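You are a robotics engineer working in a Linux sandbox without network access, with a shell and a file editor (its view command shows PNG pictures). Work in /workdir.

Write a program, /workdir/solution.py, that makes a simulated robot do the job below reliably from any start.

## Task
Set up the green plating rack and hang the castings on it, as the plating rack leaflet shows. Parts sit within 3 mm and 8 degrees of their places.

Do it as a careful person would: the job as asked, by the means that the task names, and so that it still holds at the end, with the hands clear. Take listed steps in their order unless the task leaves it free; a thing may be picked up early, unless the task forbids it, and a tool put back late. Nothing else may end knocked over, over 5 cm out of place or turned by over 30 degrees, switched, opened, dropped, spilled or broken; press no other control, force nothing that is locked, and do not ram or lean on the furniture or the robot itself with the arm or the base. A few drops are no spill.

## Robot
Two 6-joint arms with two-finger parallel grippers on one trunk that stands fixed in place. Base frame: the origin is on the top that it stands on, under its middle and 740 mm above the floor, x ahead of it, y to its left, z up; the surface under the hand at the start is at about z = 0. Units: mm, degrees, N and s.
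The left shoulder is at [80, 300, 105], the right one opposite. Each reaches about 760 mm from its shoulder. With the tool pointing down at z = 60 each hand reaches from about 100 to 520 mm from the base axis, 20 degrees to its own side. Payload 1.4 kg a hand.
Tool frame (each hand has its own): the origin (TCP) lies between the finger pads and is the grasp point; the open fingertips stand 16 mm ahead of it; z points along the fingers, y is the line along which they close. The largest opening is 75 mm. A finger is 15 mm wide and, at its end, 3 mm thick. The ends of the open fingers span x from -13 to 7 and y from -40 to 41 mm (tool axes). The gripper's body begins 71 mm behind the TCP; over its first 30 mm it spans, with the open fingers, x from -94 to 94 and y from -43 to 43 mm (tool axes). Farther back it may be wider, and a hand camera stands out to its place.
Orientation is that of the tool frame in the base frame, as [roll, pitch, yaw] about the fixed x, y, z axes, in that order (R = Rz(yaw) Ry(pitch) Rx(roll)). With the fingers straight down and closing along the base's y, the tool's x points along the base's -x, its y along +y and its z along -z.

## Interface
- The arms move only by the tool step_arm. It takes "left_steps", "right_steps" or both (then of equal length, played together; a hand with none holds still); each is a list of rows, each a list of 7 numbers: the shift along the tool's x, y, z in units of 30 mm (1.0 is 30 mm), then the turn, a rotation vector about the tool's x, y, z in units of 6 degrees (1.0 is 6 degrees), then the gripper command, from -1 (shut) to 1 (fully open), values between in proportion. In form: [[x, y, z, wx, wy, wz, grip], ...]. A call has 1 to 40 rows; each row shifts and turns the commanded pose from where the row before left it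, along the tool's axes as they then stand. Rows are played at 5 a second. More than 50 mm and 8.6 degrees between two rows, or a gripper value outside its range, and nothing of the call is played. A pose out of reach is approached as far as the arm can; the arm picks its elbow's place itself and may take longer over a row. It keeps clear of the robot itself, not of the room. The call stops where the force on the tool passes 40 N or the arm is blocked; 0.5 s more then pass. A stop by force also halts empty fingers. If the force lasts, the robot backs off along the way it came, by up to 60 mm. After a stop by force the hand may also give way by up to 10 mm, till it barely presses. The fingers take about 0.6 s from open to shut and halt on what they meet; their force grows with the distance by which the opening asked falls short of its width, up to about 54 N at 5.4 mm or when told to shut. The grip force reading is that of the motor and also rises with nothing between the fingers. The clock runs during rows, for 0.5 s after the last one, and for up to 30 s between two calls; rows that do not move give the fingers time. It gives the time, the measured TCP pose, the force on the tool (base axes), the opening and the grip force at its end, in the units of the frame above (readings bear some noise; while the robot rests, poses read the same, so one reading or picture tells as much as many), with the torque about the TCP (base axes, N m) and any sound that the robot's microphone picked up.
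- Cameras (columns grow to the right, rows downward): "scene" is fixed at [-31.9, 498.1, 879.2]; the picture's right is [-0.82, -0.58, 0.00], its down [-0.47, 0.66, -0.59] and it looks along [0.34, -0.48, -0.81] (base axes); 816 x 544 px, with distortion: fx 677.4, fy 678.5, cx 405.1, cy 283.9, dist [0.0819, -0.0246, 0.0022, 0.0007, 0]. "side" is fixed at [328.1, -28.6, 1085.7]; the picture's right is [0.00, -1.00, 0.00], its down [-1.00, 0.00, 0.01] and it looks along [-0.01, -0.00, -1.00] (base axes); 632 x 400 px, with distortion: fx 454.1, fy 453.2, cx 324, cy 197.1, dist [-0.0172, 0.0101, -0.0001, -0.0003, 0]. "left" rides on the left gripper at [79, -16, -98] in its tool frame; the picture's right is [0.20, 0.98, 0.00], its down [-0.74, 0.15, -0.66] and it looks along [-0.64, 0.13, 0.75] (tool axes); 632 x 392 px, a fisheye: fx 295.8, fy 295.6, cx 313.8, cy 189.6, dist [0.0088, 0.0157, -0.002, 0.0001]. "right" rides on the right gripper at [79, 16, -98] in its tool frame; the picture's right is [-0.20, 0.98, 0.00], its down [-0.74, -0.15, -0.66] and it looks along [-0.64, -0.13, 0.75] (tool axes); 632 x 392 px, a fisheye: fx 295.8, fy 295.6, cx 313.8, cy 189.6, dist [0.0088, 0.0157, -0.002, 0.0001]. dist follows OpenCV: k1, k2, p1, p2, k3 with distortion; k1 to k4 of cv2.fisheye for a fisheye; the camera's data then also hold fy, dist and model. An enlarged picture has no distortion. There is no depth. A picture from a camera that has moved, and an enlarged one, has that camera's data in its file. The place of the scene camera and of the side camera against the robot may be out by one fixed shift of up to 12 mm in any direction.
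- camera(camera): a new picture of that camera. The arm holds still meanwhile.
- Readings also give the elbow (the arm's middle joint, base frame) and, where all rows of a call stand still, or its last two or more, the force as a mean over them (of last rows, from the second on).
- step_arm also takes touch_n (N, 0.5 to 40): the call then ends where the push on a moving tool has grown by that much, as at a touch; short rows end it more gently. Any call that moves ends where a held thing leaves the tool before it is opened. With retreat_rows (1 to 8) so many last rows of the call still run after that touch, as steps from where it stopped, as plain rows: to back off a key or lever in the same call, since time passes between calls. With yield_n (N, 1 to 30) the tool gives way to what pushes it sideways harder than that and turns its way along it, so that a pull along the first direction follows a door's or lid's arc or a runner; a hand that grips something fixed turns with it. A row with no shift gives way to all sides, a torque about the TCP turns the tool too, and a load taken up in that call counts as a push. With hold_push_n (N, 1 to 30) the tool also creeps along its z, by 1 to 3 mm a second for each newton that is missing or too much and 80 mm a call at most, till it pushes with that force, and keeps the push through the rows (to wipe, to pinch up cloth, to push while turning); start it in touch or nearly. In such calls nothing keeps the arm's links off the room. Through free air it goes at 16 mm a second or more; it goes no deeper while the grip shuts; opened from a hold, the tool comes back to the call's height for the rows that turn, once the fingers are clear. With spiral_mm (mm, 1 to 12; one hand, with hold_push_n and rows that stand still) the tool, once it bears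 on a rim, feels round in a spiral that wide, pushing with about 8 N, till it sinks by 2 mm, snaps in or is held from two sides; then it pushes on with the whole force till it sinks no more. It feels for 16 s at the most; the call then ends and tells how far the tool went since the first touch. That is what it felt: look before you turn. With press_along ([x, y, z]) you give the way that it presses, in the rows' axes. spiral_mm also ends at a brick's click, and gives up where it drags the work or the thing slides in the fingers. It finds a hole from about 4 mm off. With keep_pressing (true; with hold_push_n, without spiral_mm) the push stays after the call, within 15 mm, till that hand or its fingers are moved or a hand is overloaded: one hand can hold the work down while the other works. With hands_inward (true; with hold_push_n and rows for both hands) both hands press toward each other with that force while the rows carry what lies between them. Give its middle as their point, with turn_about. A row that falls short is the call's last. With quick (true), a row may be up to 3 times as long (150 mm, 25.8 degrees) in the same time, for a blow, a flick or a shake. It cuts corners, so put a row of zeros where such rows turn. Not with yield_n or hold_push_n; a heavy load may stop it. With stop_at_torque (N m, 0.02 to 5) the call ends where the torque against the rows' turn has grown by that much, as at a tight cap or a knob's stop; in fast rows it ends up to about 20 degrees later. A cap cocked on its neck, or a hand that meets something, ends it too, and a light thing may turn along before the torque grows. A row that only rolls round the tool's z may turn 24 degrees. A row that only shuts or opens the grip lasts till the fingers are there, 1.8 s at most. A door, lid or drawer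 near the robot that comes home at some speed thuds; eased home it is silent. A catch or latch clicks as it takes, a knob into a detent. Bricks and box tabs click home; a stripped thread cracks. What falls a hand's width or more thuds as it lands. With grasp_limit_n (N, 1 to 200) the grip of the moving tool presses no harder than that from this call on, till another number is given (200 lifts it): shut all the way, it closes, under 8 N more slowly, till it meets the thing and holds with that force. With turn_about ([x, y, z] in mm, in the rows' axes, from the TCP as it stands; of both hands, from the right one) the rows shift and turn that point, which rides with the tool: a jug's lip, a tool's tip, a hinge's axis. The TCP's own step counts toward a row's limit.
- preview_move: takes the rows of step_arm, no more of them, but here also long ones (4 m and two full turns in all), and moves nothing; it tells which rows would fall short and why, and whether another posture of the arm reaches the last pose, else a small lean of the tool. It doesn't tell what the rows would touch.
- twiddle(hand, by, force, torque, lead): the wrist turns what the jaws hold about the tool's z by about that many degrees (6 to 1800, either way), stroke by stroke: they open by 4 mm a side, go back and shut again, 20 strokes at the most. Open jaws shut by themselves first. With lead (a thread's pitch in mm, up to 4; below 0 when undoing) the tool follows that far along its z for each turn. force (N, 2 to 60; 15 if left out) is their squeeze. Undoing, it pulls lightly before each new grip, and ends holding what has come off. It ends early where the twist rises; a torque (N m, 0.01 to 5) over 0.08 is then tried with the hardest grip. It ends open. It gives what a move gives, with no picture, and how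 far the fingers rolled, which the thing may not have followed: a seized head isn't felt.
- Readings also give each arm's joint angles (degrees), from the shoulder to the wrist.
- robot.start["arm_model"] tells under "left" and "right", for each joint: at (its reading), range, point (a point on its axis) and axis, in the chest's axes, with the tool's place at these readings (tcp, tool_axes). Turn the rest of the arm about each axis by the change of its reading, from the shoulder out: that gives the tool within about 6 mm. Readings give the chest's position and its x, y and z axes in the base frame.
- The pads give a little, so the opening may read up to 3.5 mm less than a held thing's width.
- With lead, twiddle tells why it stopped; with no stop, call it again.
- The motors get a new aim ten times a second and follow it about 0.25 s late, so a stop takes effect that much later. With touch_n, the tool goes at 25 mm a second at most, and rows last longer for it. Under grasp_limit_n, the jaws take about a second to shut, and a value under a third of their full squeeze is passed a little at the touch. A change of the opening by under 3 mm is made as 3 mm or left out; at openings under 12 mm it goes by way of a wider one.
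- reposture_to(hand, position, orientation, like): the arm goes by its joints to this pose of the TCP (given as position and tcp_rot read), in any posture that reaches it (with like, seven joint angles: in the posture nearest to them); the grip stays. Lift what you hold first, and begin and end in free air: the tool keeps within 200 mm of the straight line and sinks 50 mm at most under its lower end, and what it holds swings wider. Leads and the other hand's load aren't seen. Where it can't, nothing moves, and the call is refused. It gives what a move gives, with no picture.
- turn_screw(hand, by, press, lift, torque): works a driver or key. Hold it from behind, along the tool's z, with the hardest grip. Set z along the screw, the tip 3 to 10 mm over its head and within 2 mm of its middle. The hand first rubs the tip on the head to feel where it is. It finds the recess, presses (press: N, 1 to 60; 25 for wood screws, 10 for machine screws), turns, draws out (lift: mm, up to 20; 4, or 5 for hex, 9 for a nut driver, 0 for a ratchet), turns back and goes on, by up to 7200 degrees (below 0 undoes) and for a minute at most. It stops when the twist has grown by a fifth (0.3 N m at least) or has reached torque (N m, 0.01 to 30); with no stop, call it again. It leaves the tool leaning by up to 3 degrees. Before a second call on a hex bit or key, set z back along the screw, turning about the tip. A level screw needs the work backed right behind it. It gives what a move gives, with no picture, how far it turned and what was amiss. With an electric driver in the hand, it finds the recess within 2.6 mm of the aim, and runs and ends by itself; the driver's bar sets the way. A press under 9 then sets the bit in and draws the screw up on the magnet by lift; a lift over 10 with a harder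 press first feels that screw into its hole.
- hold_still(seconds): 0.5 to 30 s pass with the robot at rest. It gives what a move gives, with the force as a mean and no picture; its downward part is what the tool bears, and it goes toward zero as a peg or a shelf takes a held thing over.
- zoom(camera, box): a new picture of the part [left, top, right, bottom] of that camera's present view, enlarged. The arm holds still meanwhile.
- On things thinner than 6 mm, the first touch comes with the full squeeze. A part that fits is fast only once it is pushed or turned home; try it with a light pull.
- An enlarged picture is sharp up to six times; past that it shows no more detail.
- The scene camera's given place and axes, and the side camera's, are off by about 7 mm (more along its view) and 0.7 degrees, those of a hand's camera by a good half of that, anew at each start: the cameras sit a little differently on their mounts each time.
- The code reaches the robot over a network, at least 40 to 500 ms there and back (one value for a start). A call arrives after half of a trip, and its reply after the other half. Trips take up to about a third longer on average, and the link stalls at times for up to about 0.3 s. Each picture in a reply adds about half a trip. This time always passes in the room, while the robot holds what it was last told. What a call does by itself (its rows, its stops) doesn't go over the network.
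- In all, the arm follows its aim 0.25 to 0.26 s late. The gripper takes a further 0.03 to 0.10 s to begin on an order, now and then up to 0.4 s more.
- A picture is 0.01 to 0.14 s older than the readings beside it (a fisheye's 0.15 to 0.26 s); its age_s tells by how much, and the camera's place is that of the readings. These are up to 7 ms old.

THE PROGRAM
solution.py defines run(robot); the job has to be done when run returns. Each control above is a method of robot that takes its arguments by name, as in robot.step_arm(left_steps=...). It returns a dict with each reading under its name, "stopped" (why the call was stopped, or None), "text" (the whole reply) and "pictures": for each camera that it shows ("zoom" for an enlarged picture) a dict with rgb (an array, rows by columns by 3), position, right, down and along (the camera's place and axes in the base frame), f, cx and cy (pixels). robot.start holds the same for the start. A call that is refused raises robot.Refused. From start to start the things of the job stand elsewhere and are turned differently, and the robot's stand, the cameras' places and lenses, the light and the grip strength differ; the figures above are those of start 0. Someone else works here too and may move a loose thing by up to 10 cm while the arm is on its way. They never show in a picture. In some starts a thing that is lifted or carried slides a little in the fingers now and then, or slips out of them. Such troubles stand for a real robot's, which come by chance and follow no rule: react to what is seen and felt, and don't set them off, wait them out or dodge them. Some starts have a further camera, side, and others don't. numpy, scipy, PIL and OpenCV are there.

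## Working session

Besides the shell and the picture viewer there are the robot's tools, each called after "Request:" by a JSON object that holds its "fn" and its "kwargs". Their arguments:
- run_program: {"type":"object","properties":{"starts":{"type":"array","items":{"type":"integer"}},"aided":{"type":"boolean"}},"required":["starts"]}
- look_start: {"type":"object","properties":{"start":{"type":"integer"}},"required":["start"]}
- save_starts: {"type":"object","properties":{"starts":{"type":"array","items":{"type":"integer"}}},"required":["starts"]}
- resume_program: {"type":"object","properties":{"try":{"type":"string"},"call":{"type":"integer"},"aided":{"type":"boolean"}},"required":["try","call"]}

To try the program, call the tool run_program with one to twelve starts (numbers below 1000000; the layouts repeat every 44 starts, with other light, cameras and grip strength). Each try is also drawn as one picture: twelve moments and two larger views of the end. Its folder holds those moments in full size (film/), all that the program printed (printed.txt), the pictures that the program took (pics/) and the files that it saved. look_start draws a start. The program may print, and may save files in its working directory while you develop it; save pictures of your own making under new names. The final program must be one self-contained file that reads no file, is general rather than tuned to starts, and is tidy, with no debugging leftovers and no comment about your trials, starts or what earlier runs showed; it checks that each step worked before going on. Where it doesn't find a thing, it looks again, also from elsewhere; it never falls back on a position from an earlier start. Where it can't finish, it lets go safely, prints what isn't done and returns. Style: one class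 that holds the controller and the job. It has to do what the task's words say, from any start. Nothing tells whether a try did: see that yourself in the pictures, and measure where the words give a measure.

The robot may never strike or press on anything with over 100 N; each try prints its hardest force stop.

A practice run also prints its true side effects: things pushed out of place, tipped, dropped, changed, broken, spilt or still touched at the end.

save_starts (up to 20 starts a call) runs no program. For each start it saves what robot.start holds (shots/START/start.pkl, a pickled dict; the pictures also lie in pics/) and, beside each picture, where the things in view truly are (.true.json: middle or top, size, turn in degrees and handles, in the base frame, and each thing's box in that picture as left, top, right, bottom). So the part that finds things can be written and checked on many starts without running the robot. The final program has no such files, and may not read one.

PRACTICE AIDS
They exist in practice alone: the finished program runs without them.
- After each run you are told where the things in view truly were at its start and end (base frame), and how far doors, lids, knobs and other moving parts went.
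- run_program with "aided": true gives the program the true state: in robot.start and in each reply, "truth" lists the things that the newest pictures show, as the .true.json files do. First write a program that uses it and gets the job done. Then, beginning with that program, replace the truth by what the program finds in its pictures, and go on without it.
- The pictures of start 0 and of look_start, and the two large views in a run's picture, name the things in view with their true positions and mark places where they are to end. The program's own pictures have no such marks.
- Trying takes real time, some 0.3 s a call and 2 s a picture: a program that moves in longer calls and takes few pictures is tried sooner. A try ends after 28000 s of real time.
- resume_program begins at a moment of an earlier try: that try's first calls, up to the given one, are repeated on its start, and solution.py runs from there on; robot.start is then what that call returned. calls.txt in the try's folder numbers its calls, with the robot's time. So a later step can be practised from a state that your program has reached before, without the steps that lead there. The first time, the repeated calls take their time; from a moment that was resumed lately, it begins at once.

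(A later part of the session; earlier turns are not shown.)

View /workdir/m.png

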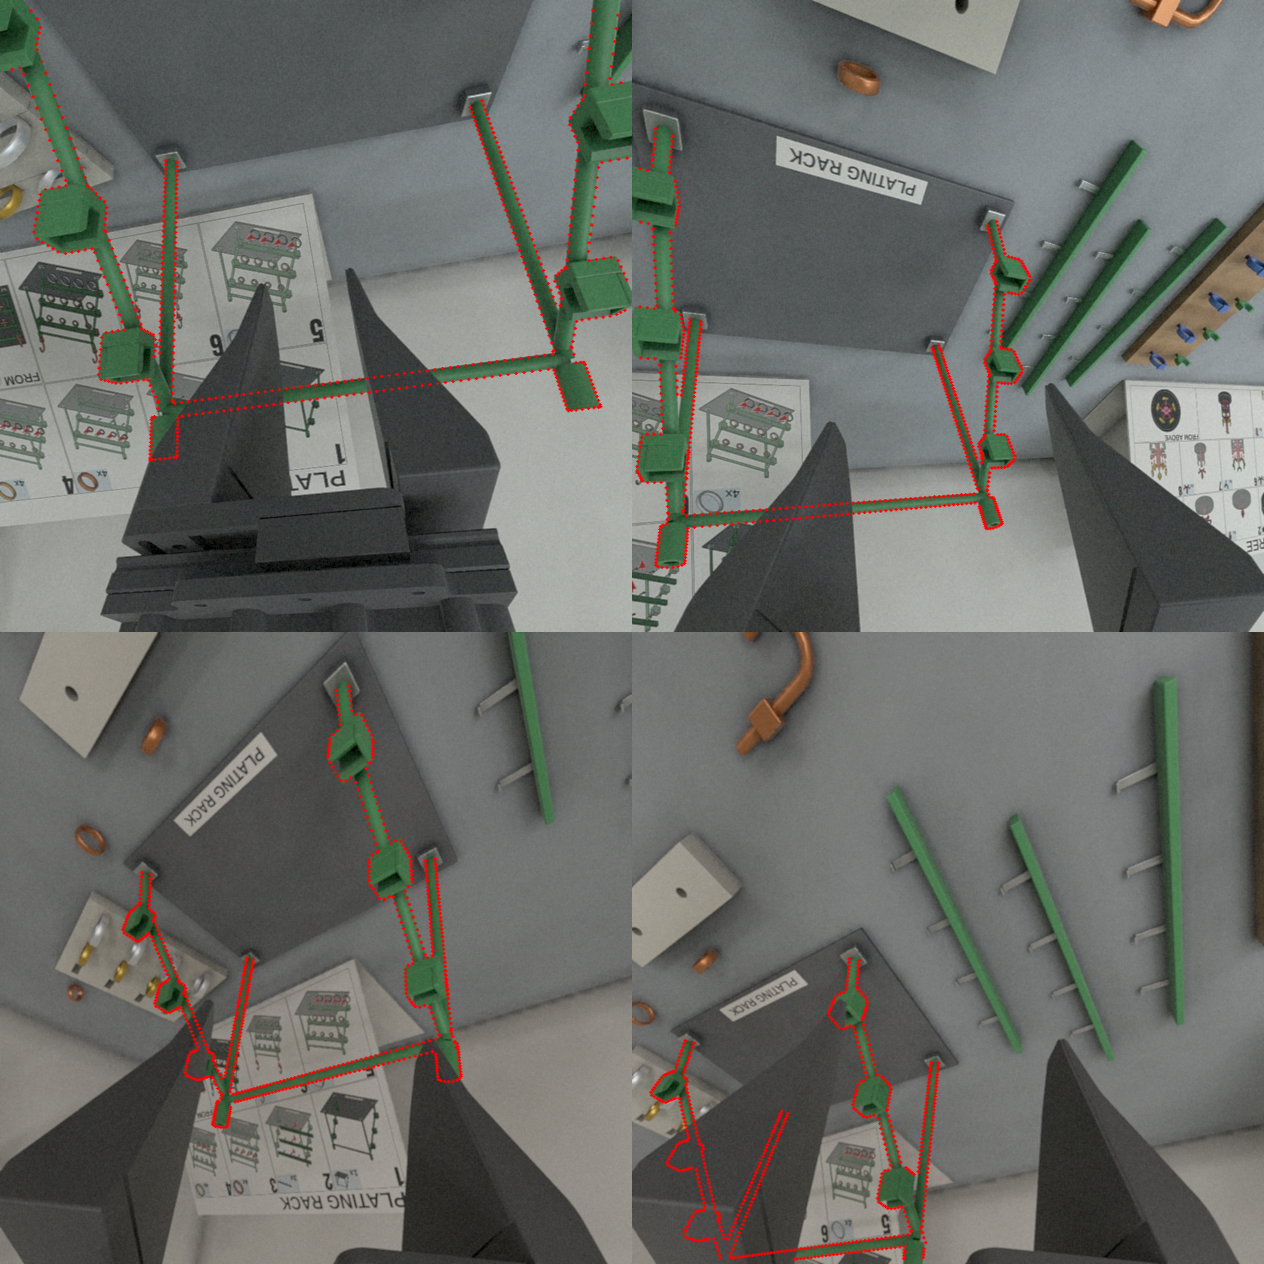

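```bash
cd /workdir; cat > ba2.py <<'E'
from ba_rack import *
P,obs=pickle.load(open('rack_ba.pkl','rb'))
for k in P: 
    if k in('zc','zs','z0','cz'): P[k]=215+(P[k]-215)*1.00465
P['y']=108
free=[k for k in P if k not in('y','xr','zt','zf','az','bz','cz','fz')]
P=bundle(build,P,free,obs,'green',3,(5,3));print({k:round(float(v),2) for k,v in P.items()})
pickle.dump((P,obs),open('rack_ba2.pkl','wb'))
L=pickle.load(open('runs/006_start0/log.pkl','rb'));O={o['k']:np.linalg.inv(o['T']) for o in obs}
o=[rect(L[5]['pic'],[-16,100,0],[1,0,0],[0,0,1],(-14,14),(102,132),16,O[25],2),
rect(L[6]['pic'],[-61,0,77],[1,0,0],[0,1,0],(-14,14),(95,125),16,O[25],2),
rect(L[1]['pic'],[63,-108,215],[1,0,0],[0,1,0],(-10,10),(-10,10),22,O[23],2),
rect(L[4]['pic'],[0,0,4],[1,0,0],[0,1,0],(-100,100),(-60,140),2.3,O[24],10)]
W=T_([393,29,0],rv([0,0,-2]))
Z=[dict(__import__('json').load(open(f'runs/002_start0/pics/{k:03d}_zoom.json')),rgb=cv2.imread(f'runs/002_start0/pics/{k:03d}_zoom.png')[...,::-1].copy()) for k in(8,9)]
R=rv([0,0,7.2]);o.append(rect(Z[1],[385,-215,12],R[:,0],R[:,1],(-100,100),(-100,100),2.3,W@O[28]))
o.append(rect(Z[0],[225,40,20],[1,0,0],[0,1,0],(-50,50),(-70,70),3.4,W@O[28]))
cv2.imwrite('m.png',tile(o,3))
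E
python3 ba2.py
```

```text
{'y': 108.0, 'xr': 63.0, 'xf': -70.23, 'r': 3.77, 'rc': 3.69, 'zc': 190.32, 'xc': 62.85, 'zt': 215.0, 'rs': 6.76, 'zs': 193.29, 'x0': -60.86, 'dx': 45.0, 'z0': 77.06, 'dz': 50.01, 'ph': 22.72, 'pw': 7.46, 'yi': 100.12, 'yo': 119.78, 'zf': 10.0, 'ax': 6.33, 'az': -19.0, 'bx': 5.84, 'bz': -19.0, 'cx': 72.09, 'cz': 192.9, 'fx': 1.46, 'fz': -19.0, 'rb': 0.55}
```

View /workdir/m.png

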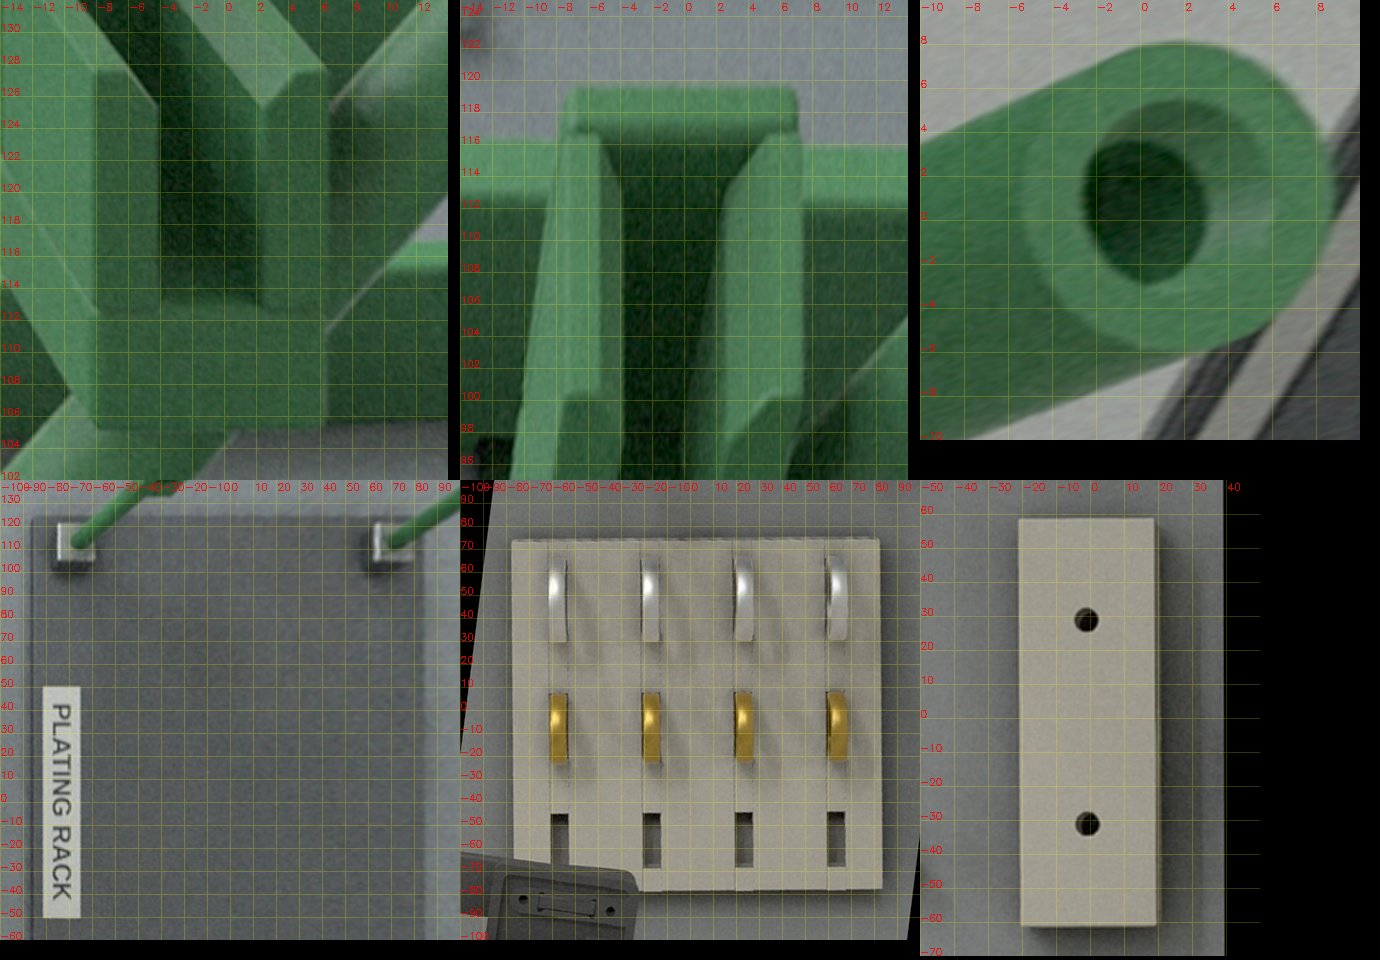

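```bash
cd /workdir; cat > ba3.py <<'E'
from vis0 import *
import json
_,obs=pickle.load(open('rack_ba2.pkl','rb'));W=T_([393,29,0],rv([0,0,-2]));O={o['k']:W@np.linalg.inv(o['T']) for o in obs}
L=pickle.load(open('runs/006_start0/log.pkl','rb'));inv=np.linalg.inv
Z=dict(json.load(open('runs/002_start0/pics/008_zoom.json')),rgb=cv2.imread('runs/002_start0/pics/008_zoom.png')[...,::-1].copy())
def bp(p,C,u,z): d=C[:3,:3]@[u[0]-p['cx'],u[1]-p['cy'],p['f']];return C[:3,3]+d*(z-C[2,3])/d[2]
H=[]
for c,s,t in(((138,140),(187,138),(113,191)),((275,331),(279,376),(220,304))):
    c,s,t=[bp(Z,O[28],u,6) for u in(c,s,t)];z=unit(c-s);x=unit(t-c-z*(z@(t-c)));H.append(T_(c,np.array([x,np.cross(z,x),z]).T));print(c,z,x)
P=dict(cx=6,cy=6,ch=7,rs=2.8,ls=24,r=2.7,h=23,R=13,e=9,a=0)
def build(P):
    g=type('o',(),P);an=np.radians(np.arange(0,181,22.5));pts=[[0,0,g.ch]]+[[g.R-g.R*np.cos(a),0,g.h+g.R*np.sin(a)] for a in an]+[[2*g.R+g.a,0,g.h-g.e]]
    return join([box([-g.cx,-g.cy,-g.ch],[g.cx,g.cy,g.ch],.6,1.5),rod([0,0,-g.ls],[0,0,-g.ch],g.rs,1.5,'a')]+[rod(a,b,g.r,1.5,'b'*(i==9)) for i,(a,b) in enumerate(zip(pts,pts[1:]))])
S=build(P);ob=[dict(p=Z,T=inv(O[28])@h) for h in H]
for k,h in((8,H[0]),(9,H[1])):
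    p=L[k]['pic'];F=feat(p,'c');T=shift(p,S,inv(T_([-4,0,-5])@camT(p))@h,F,140,30);T,c=fit(p,S,T,F);ob.append(dict(p=p,T=T))
P=bundle(build,P,[k for k in P if k!='R'],ob,'c',4,(8,5),5);print({k:round(float(v),2) for k,v in P.items()})
for o in ob[:2]: print((O[28]@o['T'])[2].round(2))
im=[draw(o['p'],build(P),o['T']) for o in ob[2:]]
im.append(rect(Z,H[0][:3,3],H[0][:3,0],H[0][:3,2],(-16,40),(-30,44),8.5,O[28],5))
R=rv([0,0,-4]);im.append(np.vstack([rect(L[25]['pic'],[368,214,z],R[:,0],R[:,1],(-125,125),(-25,25),2.5,O[28],10) for z in(2,18)]+[cv2.resize(L[14]['pic']['rgb'][::-1,::-1,::-1][60:370,300:632],None,fx=1.25,fy=1.25,interpolation=cv2.INTER_CUBIC)[:380].repeat(1,1)[:,np.minimum(np.arange(625),414)]]))
cv2.imwrite('m.png',tile(im,2))
# arm error model
def fk2(h,q):
    R=rv([0,0,q[0]]); p=np.array([60,300*SG[h],104.9])+R@[20,0,0];A=[(I3[2],p),(R[:,1],p)]
    R=R@rv([0,q[1],0]); p=p+R@[0,0,264];A.append((R[:,1],p))
    R=R@rv([0,q[2],0]); p=p+R@[-60,0,245];A.append((R[:,1],p))
    R=R@rv([0,q[3],0]); p=p+R@[0,0,74];A.append((R[:,0],p))
    R=R@rv([q[4],0,0])@rv([0,0,q[5]]);A.append((R[:,2],p))
    M=[(1.4,(A[1][1]+A[2][1])/2,1),(1,(A[2][1]+A[3][1])/2,2),(.8,(A[3][1]+p)/2,3),(.8,p+R@[3,0,70],5)]
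    return np.array([sum(m*9.81e-3*np.cross(c-o,[0,0,-1])@a for m,c,k in M if k>=j) for j,(a,o) in enumerate(A)])
st=pickle.load(open('shots/0/start.pkl','rb'))
for h in SG:
  M0=inv(T_(st[h+'_position'],rpy(st[h+'_tcp_rot'])))@camT(st['pictures'][h])
  D=[(ik(h,T_(o['e']['read'][h+'_position'],rpy(o['e']['read'][h+'_tcp_rot']))),ik(h,o['e']['cmd'][h]),O[o['k']]) for o in obs if o['e']['cam']==h]
  for sg,sb in((1e-4,1e-4),(.3,1e-4),(.3,.3)):
    def res(x):
        r=[]
        for q,qc,C in D:
            t=fk2(h,q);A=T_(x[24:27],rv([0,0,x[27]]))@fk(h,q+x[:6]+x[12:18]*t+x[18:24]*np.sign(qc-q));Bm=C@inv(M0)@T_(x[6:9],rv(x[9:12]))
            r.append(np.r_[(A-Bm)[:3,3]/.5,lg(A[:3,:3]@Bm[:3,:3].T)/.15])
        return np.r_[np.concatenate(r),x/np.r_[[3]*6,[3]*3,[.4]*3,[sg]*6,[sb]*6,[3]*3,.1]]
    r=least_squares(res,np.zeros(28));e=r.fun[:-28].reshape(-1,6)*([.5]*3+[.15]*3);print(h,e.std(0).round(2))
  print(r.x[:24].reshape(4,6).round(2),r.x[24:].round(1))
E
python3 ba3.py
```

```text
[190.47261956 192.4826664    6.        ] [-0.04351373  0.99905283  0.        ] [-0.99905283 -0.04351373  0.        ]
[ 91.99765265 121.76575111   6.        ] [0.99596671 0.08972354 0.        ] [-0.08972354  0.99596671  0.        ]
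{'cx': 5.89, 'cy': 5.91, 'ch': 6.83, 'rs': 2.94, 'ls': 23.24, 'r': 2.75, 'h': 26.27, 'R': 13.0, 'e': 10.12, 'a': -0.05}
[  0.09   0.99  -0.06 -31.21]
[ 0.01  0.99 -0.11  1.38]
left [0.51 0.83 0.61 0.12 0.18 0.13]
left [0.48 0.85 0.46 0.1  0.15 0.13]
left [0.29 0.42 0.34 0.09 0.06 0.07]
[[ 0.27 -0.32 -0.16  2.47  0.01  2.5 ]
 [ 1.94  3.77  1.43 -0.41  0.   -0.09]
 [ 0.    0.03  0.1   0.17  0.12  0.  ]
 [-0.15 -0.07 -0.06 -0.11 -0.12 -0.18]] [ 7.4 -1.6 -2.1 -0. ]
right [0.79 1.19 0.61 0.31 0.25 0.34]
right [0.75 1.18 0.48 0.26 0.17 0.32]
right [0.47 0.54 0.35 0.21 0.09 0.25]
[[ 0.58 -1.13  0.56  0.16  0.32  0.76]
 [-3.41 -2.41 -2.14  0.06  0.28  0.01]
 [ 0.    0.08 -0.02  0.3   0.21  0.02]
 [-0.18 -0.03  0.01 -0.16 -0.23 -0.29]] [ 2.3 -1.4 -1.9  0. ]
```

View /workdir/m.png

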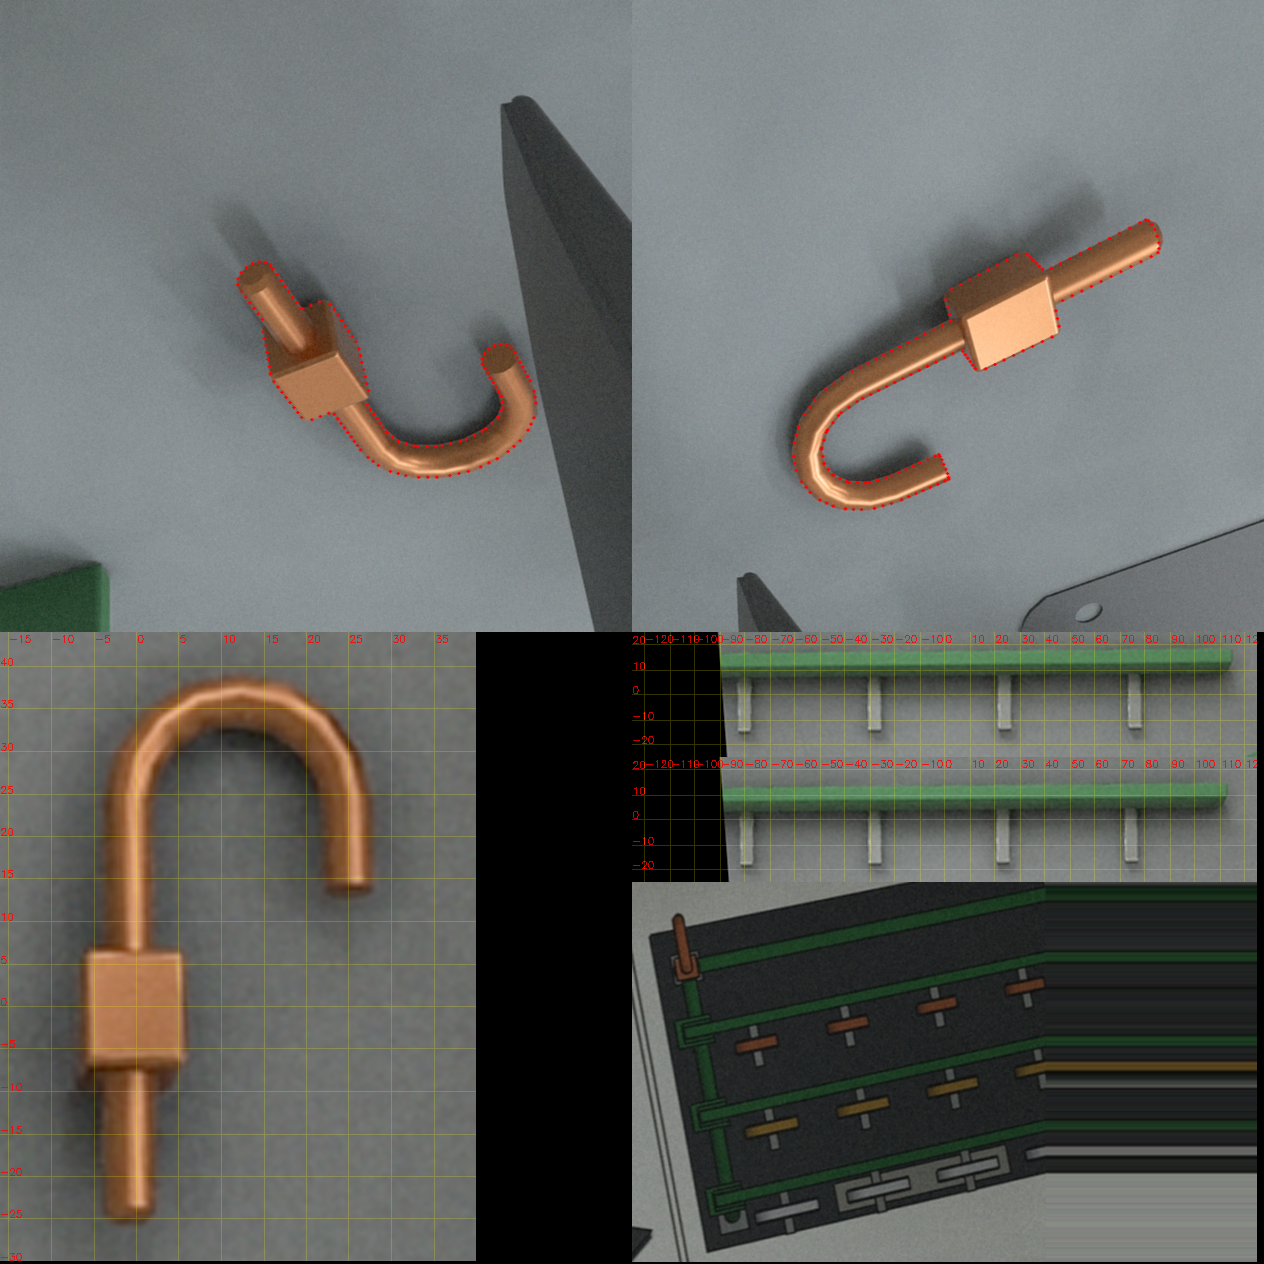

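```bash
cd /workdir
cat > t.py <<'E'
def settle(b,h,qt,lag,N=8):
    tr=[]
    for it in range(N):
        q=b.q(h);e=qt-q;pe=np.linalg.norm((fk(h,q)-fk(h,qt))[:3,3]);tr.append(round(float(pe),1))
        if pe<.4 and abs(e).max()<.25: break
        tol=np.array([.03,.04,.04,.08,.1,.15]);d=np.sign(e)*(abs(e)>tol)
        cur=ik(h,b.cmd[h])-q;mid=lag.mean(0)
        L=np.where(d>0,np.maximum(lag[0]-.1,cur),np.minimum(lag[1]+.1,cur))
        qc=np.where(d==0,q+(cur+mid)/2,qt+L)
        b.play(h,[fk(h,qc)]*2);q1=b.q(h);b.mv[-1].update(qt=qt,d=d)
        for j in range(6):
            if d[j]*(q1-q)[j]>.04: lag[int(d[j]<0),j]=(qc-q1)[j]
    return tr
def run(robot):
    b=B(robot);rs=np.random.RandomState(0)
    for h in SG: b.go(h,[380,300*SG[h],200],ori(0,20)); b.go(h,[330,330*SG[h],320],ori(0,45))
    for h,p,o in(('right',[300,30,240],(30,30,10)),('left',[330,130,270],(-50,35,0))):
        b.go(h,p,ori(*o),still=1);lag=np.array([[.5,1.1,.55,1,.85,.7],[-.3,-.65,-1.3,-1,-.55,-.6]])
        for k in range(12):
            qt=ik(h,T_(p+rs.uniform(-1,1,3)*(8 if k%3==0 else 1.5),ori(*o)));tr=settle(b,h,qt,lag)
            b.pic(h,[136,0,496,240],'rack');b.log[-1]['tr']=tr
        b.pic(h,[136,0,496,240],'rack');b.pic(h,[166,0,466,200],'rack');b.play(h,[b.cmd[h]]*5);b.pic(h,[136,0,496,240],'rack')
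        b.go(h,[330,330*SG[h],320],ori(0,45))
    b.save()
E
cat base1.py t.py > solution.py
```

```text
(no output)
```

Request:
{"fn": "run_program", "kwargs": {"starts": [44], "aided": true}}

```text
start 44: the program ran to its end; ended at 214 s after 216 calls; force stops 0; side effects: none; picture: runs/007_start44/film.png
truly, at the start (base frame, mm): plating rack frame middle [393.0, 29.0, 108.0], turned -92.0 degrees; pronged bar middle [368.0, 214.0, 9.0], turned -4.0 degrees; pronged bar middle [418.0, 280.0, 9.0], turned 1.0 degrees; pronged bar middle [398.0, 354.0, 9.0], turned -5.0 degrees; cast ring middle [273.0, -87.0, 12.0], turned 178.0 degrees; cast ring middle [163.0, 4.0, 12.0], turned -35.0 degrees; cast ring middle [355.0, -337.0, 12.0], turned 143.0 degrees; cast ring middle [269.0, 26.0, 12.0], turned 91.0 degrees; cast medium hoop middle [329.0, -228.0, 20.0], turned -83.0 degrees; cast medium hoop middle [368.0, -223.0, 20.0], turned -83.0 degrees; cast medium hoop middle [408.0, -218.0, 20.0], turned -83.0 degrees; cast medium hoop middle [448.0, -213.0, 20.0], turned -83.0 degrees; cast large hoop middle [322.0, -172.0, 23.0], turned -83.0 degrees; cast large hoop middle [361.0, -167.0, 23.0], turned -83.0 degrees; cast large hoop middle [401.0, -162.0, 23.0], turned -83.0 degrees; cast large hoop middle [441.0, -157.0, 23.0], turned -83.0 degrees
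truly, at the end (base frame, mm): plating rack frame middle [393.0, 29.0, 108.0], turned -92.0 degrees; pronged bar middle [368.0, 214.0, 9.0], turned -4.0 degrees; pronged bar middle [418.0, 280.0, 9.0], turned 1.0 degrees; pronged bar middle [398.0, 354.0, 9.0], turned -5.0 degrees; cast ring middle [273.0, -87.0, 12.0], turned 178.0 degrees; cast ring middle [163.0, 4.0, 12.0], turned -35.0 degrees; cast ring middle [355.0, -337.0, 12.0], turned 143.0 degrees; cast ring middle [269.0, 26.0, 12.0], turned 91.0 degrees; cast medium hoop middle [329.0, -228.0, 20.0], turned -83.0 degrees; cast medium hoop middle [368.0, -223.0, 20.0], turned -83.0 degrees; cast medium hoop middle [408.0, -218.0, 20.0], turned -83.0 degrees; cast medium hoop middle [448.0, -213.0, 20.0], turned -83.0 degrees; cast large hoop middle [322.0, -172.0, 23.0], turned -83.0 degrees; cast large hoop middle [361.0, -167.0, 23.0], turned -83.0 degrees; cast large hoop middle [401.0, -162.0, 23.0], turned -83.0 degrees; cast large hoop middle [441.0, -157.0, 23.0], turned -83.0 degrees
```

```bash
cd /workdir; cat > an.py <<'E'
from ba_rack import *
import glob
inv=np.linalg.inv
d=sorted(glob.glob('runs/*'))[-1];S=build(pickle.load(open('rack_ba2.pkl','rb'))[0]);W=T_([393,29,0],rv([0,0,-2]));ref={}
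for e in pickle.load(open(d+'/log.pkl','rb')):
    h=e['cam'];p=e['pic'];F=feat(p,'green');T=shift(p,S,inv(camT(p))@W,F);T,c=fit(p,S,T,F,(16,12,8,5,3,3))
    A=T_(e['read'][h+'_position'],rpy(e['read'][h+'_tcp_rot']))
    if h not in ref: M=inv(camT(p))@A;ref[h]=(W@inv(T)@M-A)[:3,3]
    print(h[0],((W@inv(T)@M-A)[:3,3]-ref[h]).round(1),e.get('tr'))
M=[m for m in pickle.load(open(d+'/mv.pkl','rb')) if 'qt' in m]
for m in M[8:26]: print(m['d'].astype(int),(m['qc']-m['q']).round(2),(m['q']-m['qt']).round(2))
E
python3 an.py
```

```text
r [0. 0. 0.] [11.8, 2.2, 1.3, 2.5, 0.9, 4.9, 6.4, 3.7]
r [-0.9  0.2  1.1] [4.0, 5.9, 2.0, 0.8, 0.8, 0.6, 0.6, 0.6]
r [0.2 0.2 0.4] [1.1, 1.9, 1.1, 2.4, 2.6, 1.7, 2.7, 4.1]
r [ 0.4 -0.6  1. ] [3.6, 1.8, 1.3, 1.1, 1.0, 1.1, 1.0, 0.8]
r [-0.8  0.3  0.7] [4.2, 3.5, 2.0, 0.6, 0.3]
r [-1.   0.2  0.4] [3.9, 1.8, 1.1, 3.8, 1.3, 1.1, 0.7, 1.2]
r [-1.3  0.6  1. ] [11.6, 0.2, 0.5, 0.8, 1.0, 3.1, 2.6, 0.3]
r [-1.1  0.6  0. ] [9.6, 2.2, 2.4, 2.8, 2.2, 2.7, 2.2, 1.6]
r [ 0.1 -0.6  0.6] [4.3, 2.2, 2.0, 1.6, 1.5, 1.1, 3.6, 3.1]
r [-1.4  0.8  0.9] [7.8, 4.6, 1.7, 1.1, 1.0, 3.7, 2.5, 0.5]
r [-0.5  0.2  0.3] [7.8, 0.9, 1.0, 1.6, 1.3, 4.4, 4.3, 2.0]
r [-0.9  0.5  0.6] [2.4, 2.3, 1.6, 1.2, 1.8, 1.2, 2.6, 3.0]
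r [-0.8  0.5  0.6] None
r [-1.1  0.6  0.4] None
r [-0.9  0.5  0.6] None
l [0. 0. 0.] [9.7, 0.4, 0.2]
l [-0.2  0.4 -0.1] [7.8, 2.3, 1.0, 0.9, 2.1, 2.8, 0.6, 1.3]
l [-0.5 -0.6  0.4] [1.1, 0.9, 0.8, 0.8, 1.7, 0.9, 1.7, 0.3]
l [ 0.2  0.6 -0.1] [7.7, 0.8, 0.9, 0.9, 0.2]
l [-0.7 -0.8  0.4] [8.2, 3.9, 0.9, 0.8, 1.1, 1.1, 1.1, 1.0]
l [-0.3  0.2 -0.2] [2.6, 2.1, 1.0, 1.0, 0.5, 0.5, 0.5, 0.6]
l [ 0.1  0.5 -0.1] [8.2, 2.7, 0.7, 0.9, 0.9, 1.6, 2.2, 2.2]
l [-0.6 -0.9  0.2] [7.5, 3.2, 3.5, 1.1, 2.0, 2.2, 2.2, 0.6]
l [-0.3  0.9 -0.7] [2.9, 1.2, 2.4, 1.7, 2.7, 1.8, 1.4, 1.3]
l [0.2 0.3 0.3] [7.6, 1.3, 1.3, 1.9, 2.8, 1.0, 3.4, 0.7]
l [-1.  -1.2 -0.5] [10.3, 2.5, 0.9, 1.1, 0.8, 1.6, 2.0, 0.9]
l [-1.  -0.8  0.5] [4.2, 1.7, 1.3, 2.7, 1.1, 0.5, 0.4, 1.1]
l [-1.  -0.8  0.6] None
l [-1.  -0.7  0.5] None
l [-0.9 -0.8  0.5] None
[-1 -1  1 -1  0  0] [-0.04 -0.9   0.35 -0.66  0.12 -0.01] [ 0.08 -0.23 -0.72 -0.08  0.02  0.06]
[-1  1  1  0  0  0] [-0.16  0.96  0.36 -0.25 -0.12 -0.05] [ 0.12 -0.22 -0.01 -0.2   0.09  0.06]
[-1  1  0  1  0  0] [-0.24  0.98  0.11  0.49 -0.06 -0.04] [ 0.08 -0.02 -0.04 -0.07 -0.01  0.02]
[-1  0  1  0  0  0] [-0.32  0.53  0.28  0.21 -0.12 -0.06] [ 0.07 -0.04 -0.01 -0.07 -0.02  0.01]
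[-1  0  0  0  0  0] [-0.28  0.31  0.01  0.1  -0.12 -0.16] [-0.03 -0.07  0.02 -0.11 -0.06  0.09]
[1 1 0 1 0 0] [-0.11  0.91 -0.06  0.46 -0.24 -0.12] [ 0.05 -0.03 -0.02 -0.07  0.02  0.08]
[-1  0  0  0  0  0] [-0.17  0.52 -0.19  0.23 -0.15 -0.13] [-0.02 -0.08  0.04 -0.12 -0.05  0.1 ]
[0 1 0 1 0 0] [-0.22  0.91 -0.14  0.42 -0.25 -0.09] [ 0.05 -0.03 -0.02 -0.07  0.02  0.08]
[ 1  1 -1  1  0  0] [-0.07  0.71 -0.72  0.59 -0.23 -0.13] [-0.14  0.2   0.05 -0.16 -0.07 -0.03]
[ 1 -1 -1  1  0  0] [-0.08 -0.99 -0.59  0.65 -0.29 -0.14] [ 0.02  0.19 -0.13 -0.06  0.   -0.01]
[ 0 -1  1  0  0  0] [-0.02 -0.61 -0.54  0.47 -0.16 -0.01] [-0.07 -0.38  0.81 -0.21 -0.08 -0.11]
[ 1  1 -1  1  0  0] [-0.01  0.88 -1.3   0.74 -0.11 -0.04] [-0.01 -0.27  0.76 -0.19 -0.15 -0.13]
[ 0  1 -1  1  1  0] [ 0.04  1.02 -1.7   0.78  0.22 -0.14] [-0.1  -0.14  0.4  -0.04 -0.05 -0.06]
[ 1  1 -1  0  0  0] [ 0.03  1.16 -1.42  0.44  0.06 -0.06] [ 0.01 -0.14 -0.28 -0.06 -0.11 -0.12]
[0 1 1 0 1 0] [ 0.02  0.48 -0.4   0.29  0.18 -0.06] [-0.03  0.69 -0.24 -0.11 -0.06 -0.14]
[ 0 -1  1  1  0  0] [-0.1  -1.04 -0.23  0.78 -0.11 -0.12] [ 0.05  0.53 -0.17 -0.1   0.02 -0.09]
[ 1 -1 -1  0  1  1] [ 0.1  -0.86 -1.31  0.44  0.14  0.42] [-0.17 -0.18 -0.01 -0.03 -0.05 -0.14]
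[1 1 0 0 0 0] [ 0.26  0.47 -1.01  0.22 -0.04  0.13] [-0.15 -0.09 -0.04 -0.   -0.08 -0.1 ]
```

```bash
cd /workdir; cat > t.py <<'E'
def run(robot):
    b=B(robot);rs=np.random.RandomState(0);D=np.array([.35,1,1,.9,.6,.6])
    for h in SG: b.go(h,[380,300*SG[h],200],ori(0,20)); b.go(h,[330,330*SG[h],320],ori(0,45))
    for h in('right','left'):
        q0=ik(h,T_([450,150*SG[h],260],ori(0,40,-15*SG[h])));b.goq(h,q0,still=2)
        def pl(qs,tag,**k): b.play(h,[fk(h,q) for q in qs]);b.mv[-1].update(tag=tag,q0=q0,**k)
        for s in np.r_[np.arange(0,2.4,.08),np.arange(1,-2.4,-.08)]: pl([q0+s*D],'ramp')
        for k in range(12):
            qt=q0+rs.uniform(-.7,.7,6);pl([qt+D*a*(-1)**i for i,a in enumerate(np.r_[np.linspace(2,.7,16),0,0])],'dith')
        for k in range(12):
            qt=q0+rs.uniform(-.7,.7,6);pl([qt+D*a*(-1)**i for i,a in enumerate(np.r_[np.linspace(1.4,.6,10),0,0])],'dith2')
        for k in range(50):
            q=b.q(h);a=D*rs.uniform(.7,1.8,6)*np.sign(q0-q);pl([q+a,q],'pulse',a=a,qs=q)
        for k in range(30):
            q=b.q(h);d=np.sign(q0-q);a=D*rs.uniform(1.1,2,6)*d;pl([q+d*D*.6+(a-d*D*.6)*t for t in np.linspace(0,1,6)],'slow',a=a,qs=q)
        b.go(h,[330,330*SG[h],320],ori(0,45))
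    b.save()
E
cat base1.py t.py > solution.py
```

```text
(no output)
```

Request:
{"fn": "run_program", "kwargs": {"starts": [44], "aided": true}}

```text
start 44: the program crashed; ended at 73 s after 79 calls; force stops 0; side effects: none; picture: runs/008_start44/film.png
truly, at the start (base frame, mm): plating rack frame middle [393.0, 29.0, 108.0], turned -92.0 degrees; pronged bar middle [368.0, 214.0, 9.0], turned -4.0 degrees; pronged bar middle [418.0, 280.0, 9.0], turned 1.0 degrees; pronged bar middle [398.0, 354.0, 9.0], turned -5.0 degrees; cast ring middle [273.0, -87.0, 12.0], turned 178.0 degrees; cast ring middle [163.0, 4.0, 12.0], turned -35.0 degrees; cast ring middle [355.0, -337.0, 12.0], turned 143.0 degrees; cast ring middle [269.0, 26.0, 12.0], turned 91.0 degrees; cast medium hoop middle [329.0, -228.0, 20.0], turned -83.0 degrees; cast medium hoop middle [368.0, -223.0, 20.0], turned -83.0 degrees; cast medium hoop middle [408.0, -218.0, 20.0], turned -83.0 degrees; cast medium hoop middle [448.0, -213.0, 20.0], turned -83.0 degrees; cast large hoop middle [322.0, -172.0, 23.0], turned -83.0 degrees; cast large hoop middle [361.0, -167.0, 23.0], turned -83.0 degrees; cast large hoop middle [401.0, -162.0, 23.0], turned -83.0 degrees; cast large hoop middle [441.0, -157.0, 23.0], turned -83.0 degrees
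truly, at the end (base frame, mm): plating rack frame middle [393.0, 29.0, 108.0], turned -92.0 degrees; pronged bar middle [368.0, 214.0, 9.0], turned -4.0 degrees; pronged bar middle [418.0, 280.0, 9.0], turned 1.0 degrees; pronged bar middle [398.0, 354.0, 9.0], turned -5.0 degrees; cast ring middle [273.0, -87.0, 12.0], turned 178.0 degrees; cast ring middle [163.0, 4.0, 12.0], turned -35.0 degrees; cast ring middle [355.0, -337.0, 12.0], turned 143.0 degrees; cast ring middle [269.0, 26.0, 12.0], turned 91.0 degrees; cast medium hoop middle [329.0, -228.0, 20.0], turned -83.0 degrees; cast medium hoop middle [368.0, -223.0, 20.0], turned -83.0 degrees; cast medium hoop middle [408.0, -218.0, 20.0], turned -83.0 degrees; cast medium hoop middle [448.0, -213.0, 20.0], turned -83.0 degrees; cast large hoop middle [322.0, -172.0, 23.0], turned -83.0 degrees; cast large hoop middle [361.0, -167.0, 23.0], turned -83.0 degrees; cast large hoop middle [401.0, -162.0, 23.0], turned -83.0 degrees; cast large hoop middle [441.0, -157.0, 23.0], turned -83.0 degrees
Traceback (most recent call last):
  File "solution.py", line 73, in run
    qt=q0+rs.uniform(-.7,.7,6);pl([qt+D*a*(-1)**i for i,a in enumerate(np.r_[np.linspace(2,.7,16),0,0])],'dith')
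                               ~~^^^^^^^^^^^^^^^^^^^^^^^^^^^^^^^^^^^^^^^^^^^^^^^^^^^^^^^^^^^^^^^^^^^^^^^^^^^^^^^
  File "solution.py", line 70, in pl
    def pl(qs,tag,**k): b.play(h,[fk(h,q) for q in qs]);b.mv[-1].update(tag=tag,q0=q0,**k)
                        ~~~~~~^^^^^^^^^^^^^^^^^^^^^^^^^
  File "solution.py", line 43, in play
    s.last=s.r.step_arm(**{h+'_steps':rows[i:i+40]},**k)
           ~~~~~~~~~~~~^^^^^^^^^^^^^^^^^^^^^^^^^^^^^^^^^
Refused: row 1 steps farther than a row can; nothing moved
```

```bash
cd /workdir; cat >> util.py <<'E'
def plot(series,title='',W=330,H=240,xr=None,yr=None):
    im=np.full((H,W,3),255,np.uint8);X=np.concatenate([s[0] for s in series]);Y=np.concatenate([s[1] for s in series])
    x0,x1=xr or(X.min(),X.max());y0,y1=yr or(Y.min(),Y.max())
    f=lambda x,y:(int(10+(x-x0)/(x1-x0+1e-9)*(W-20)),int(H-10-(y-y0)/(y1-y0+1e-9)*(H-30)))
    cv2.line(im,f(x0,0),f(x1,0),(200,)*3);cv2.line(im,f(0,y0),f(0,y1),(200,)*3);cv2.rectangle(im,(0,0),(W-1,H-1),(0,0,0))
    for s,c in zip(series,[(0,0,255),(255,0,0),(0,150,0),(0,0,0),(255,0,255),(0,200,200)]):
        for x,y in zip(*s): cv2.circle(im,f(x,y),2,c,-1)
    cv2.putText(im,f'{title} x{x0:.1f}..{x1:.1f} y{y0:.2f}..{y1:.2f}',(3,13),0,.42,(0,0,0));return im
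E
cat > an.py <<'E'
from util import *
import glob
M=pickle.load(open(sorted(glob.glob('runs/*'))[-1]+'/mv.pkl','rb'));o=[]
g=lambda h,t,k:np.array([m[k] for m in M if m['h']==h and m.get('tag')==t])
for j in range(4): o.append(plot([((g(h,'ramp','qc')-g(h,'ramp','q0'))[:,j],(g(h,'ramp','q')-g(h,'ramp','q0'))[:,j]) for h in SG],f'ramp j{j+1}'))
for t in('pulse','slow'):
  for j in range(4): o.append(plot([(g(h,t,'a')[:,j],(g(h,t,'q')-g(h,t,'qs'))[:,j]) for h in SG],f'{t} j{j+1}'))
for t in('dith','dith2'):
  for h in SG: e=g(h,t,'q')-g(h,t,'qc');print(t,h,e.mean(0).round(2),e.std(0).round(2),np.std([(fk(h,a)-fk(h,b))[:3,3] for a,b in zip(g(h,t,'q'),g(h,t,'qc'))],0).round(1))
cv2.imwrite('m.png',tile(o,4))
E
python3 an.py
```

```text
Traceback (most recent call last):
  File "/workdir/an.py", line 3, in <module>
    M=pickle.load(open(sorted(glob.glob('runs/*'))[-1]+'/mv.pkl','rb'));o=[]
                  ~~~~^^^^^^^^^^^^^^^^^^^^^^^^^^^^^^^^^^^^^^^^^^^^^^^^
FileNotFoundError: [Errno 2] No such file or directory: 'runs/008_start44/mv.pkl'
```

View /workdir/m.png

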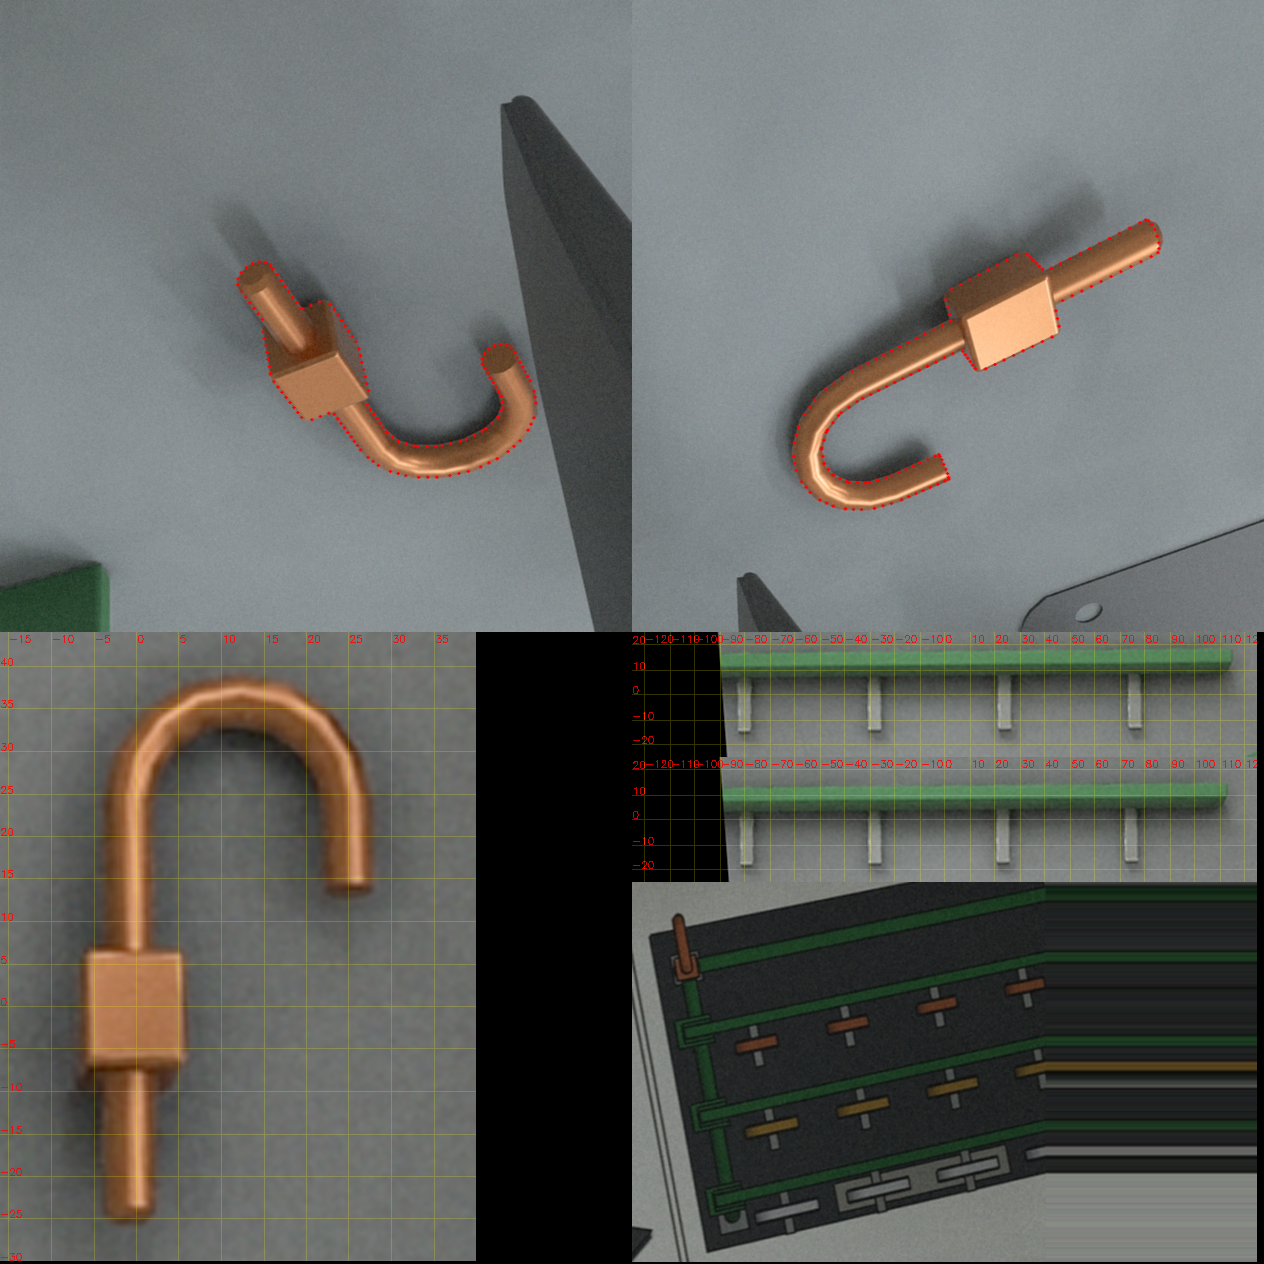

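```bash
cd /workdir; rm m.png; sed -i 's/qt+D\*a\*(-1)\*\*i/qt+D*[1,1,-1,1,-1,1]*a*(-1)**i/g; s/    for k in range(12):/    for k in range(10):/' t.py; sed -i 's/pl(\[q0+s\*D\],.ramp.)/&\n        b.goq(h,q0,w=1)/' t.py; cat base1.py t.py > solution.py
```

```text
(no output)
```

Request:
{"fn": "run_program", "kwargs": {"starts": [44], "aided": true}}

```text
start 44: the program crashed; ended at 147 s after 99 calls; force stops 0; side effects: none; picture: runs/009_start44/film.png
truly, at the start (base frame, mm): plating rack frame middle [393.0, 29.0, 108.0], turned -92.0 degrees; pronged bar middle [368.0, 214.0, 9.0], turned -4.0 degrees; pronged bar middle [418.0, 280.0, 9.0], turned 1.0 degrees; pronged bar middle [398.0, 354.0, 9.0], turned -5.0 degrees; cast ring middle [273.0, -87.0, 12.0], turned 178.0 degrees; cast ring middle [163.0, 4.0, 12.0], turned -35.0 degrees; cast ring middle [355.0, -337.0, 12.0], turned 143.0 degrees; cast ring middle [269.0, 26.0, 12.0], turned 91.0 degrees; cast medium hoop middle [329.0, -228.0, 20.0], turned -83.0 degrees; cast medium hoop middle [368.0, -223.0, 20.0], turned -83.0 degrees; cast medium hoop middle [408.0, -218.0, 20.0], turned -83.0 degrees; cast medium hoop middle [448.0, -213.0, 20.0], turned -83.0 degrees; cast large hoop middle [322.0, -172.0, 23.0], turned -83.0 degrees; cast large hoop middle [361.0, -167.0, 23.0], turned -83.0 degrees; cast large hoop middle [401.0, -162.0, 23.0], turned -83.0 degrees; cast large hoop middle [441.0, -157.0, 23.0], turned -83.0 degrees
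truly, at the end (base frame, mm): plating rack frame middle [393.0, 29.0, 108.0], turned -92.0 degrees; pronged bar middle [368.0, 214.0, 9.0], turned -4.0 degrees; pronged bar middle [418.0, 280.0, 9.0], turned 1.0 degrees; pronged bar middle [398.0, 354.0, 9.0], turned -5.0 degrees; cast ring middle [273.0, -87.0, 12.0], turned 178.0 degrees; cast ring middle [163.0, 4.0, 12.0], turned -35.0 degrees; cast ring middle [355.0, -337.0, 12.0], turned 143.0 degrees; cast ring middle [269.0, 26.0, 12.0], turned 91.0 degrees; cast medium hoop middle [329.0, -228.0, 20.0], turned -83.0 degrees; cast medium hoop middle [368.0, -223.0, 20.0], turned -83.0 degrees; cast medium hoop middle [408.0, -218.0, 20.0], turned -83.0 degrees; cast medium hoop middle [448.0, -213.0, 20.0], turned -83.0 degrees; cast large hoop middle [322.0, -172.0, 23.0], turned -83.0 degrees; cast large hoop middle [361.0, -167.0, 23.0], turned -83.0 degrees; cast large hoop middle [401.0, -162.0, 23.0], turned -83.0 degrees; cast large hoop middle [441.0, -157.0, 23.0], turned -83.0 degrees
Traceback (most recent call last):
  File "solution.py", line 78, in run
    q=b.q(h);a=D*rs.uniform(.7,1.8,6)*np.sign(q0-q);pl([q+a,q],'pulse',a=a,qs=q)
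                                                    ~~^^^^^^^^^^^^^^^^^^^^^^^^^^
TypeError: run.<locals>.pl() got multiple values for argument 'qs'
```

```bash
cd /workdir; python3 an.py
```

```text
Traceback (most recent call last):
  File "/workdir/an.py", line 3, in <module>
    M=pickle.load(open(sorted(glob.glob('runs/*'))[-1]+'/mv.pkl','rb'));o=[]
                  ~~~~^^^^^^^^^^^^^^^^^^^^^^^^^^^^^^^^^^^^^^^^^^^^^^^^
FileNotFoundError: [Errno 2] No such file or directory: 'runs/009_start44/mv.pkl'
```

View /workdir/m.png

```text
The path /workdir/m.png does not exist. Please provide a valid path.
```

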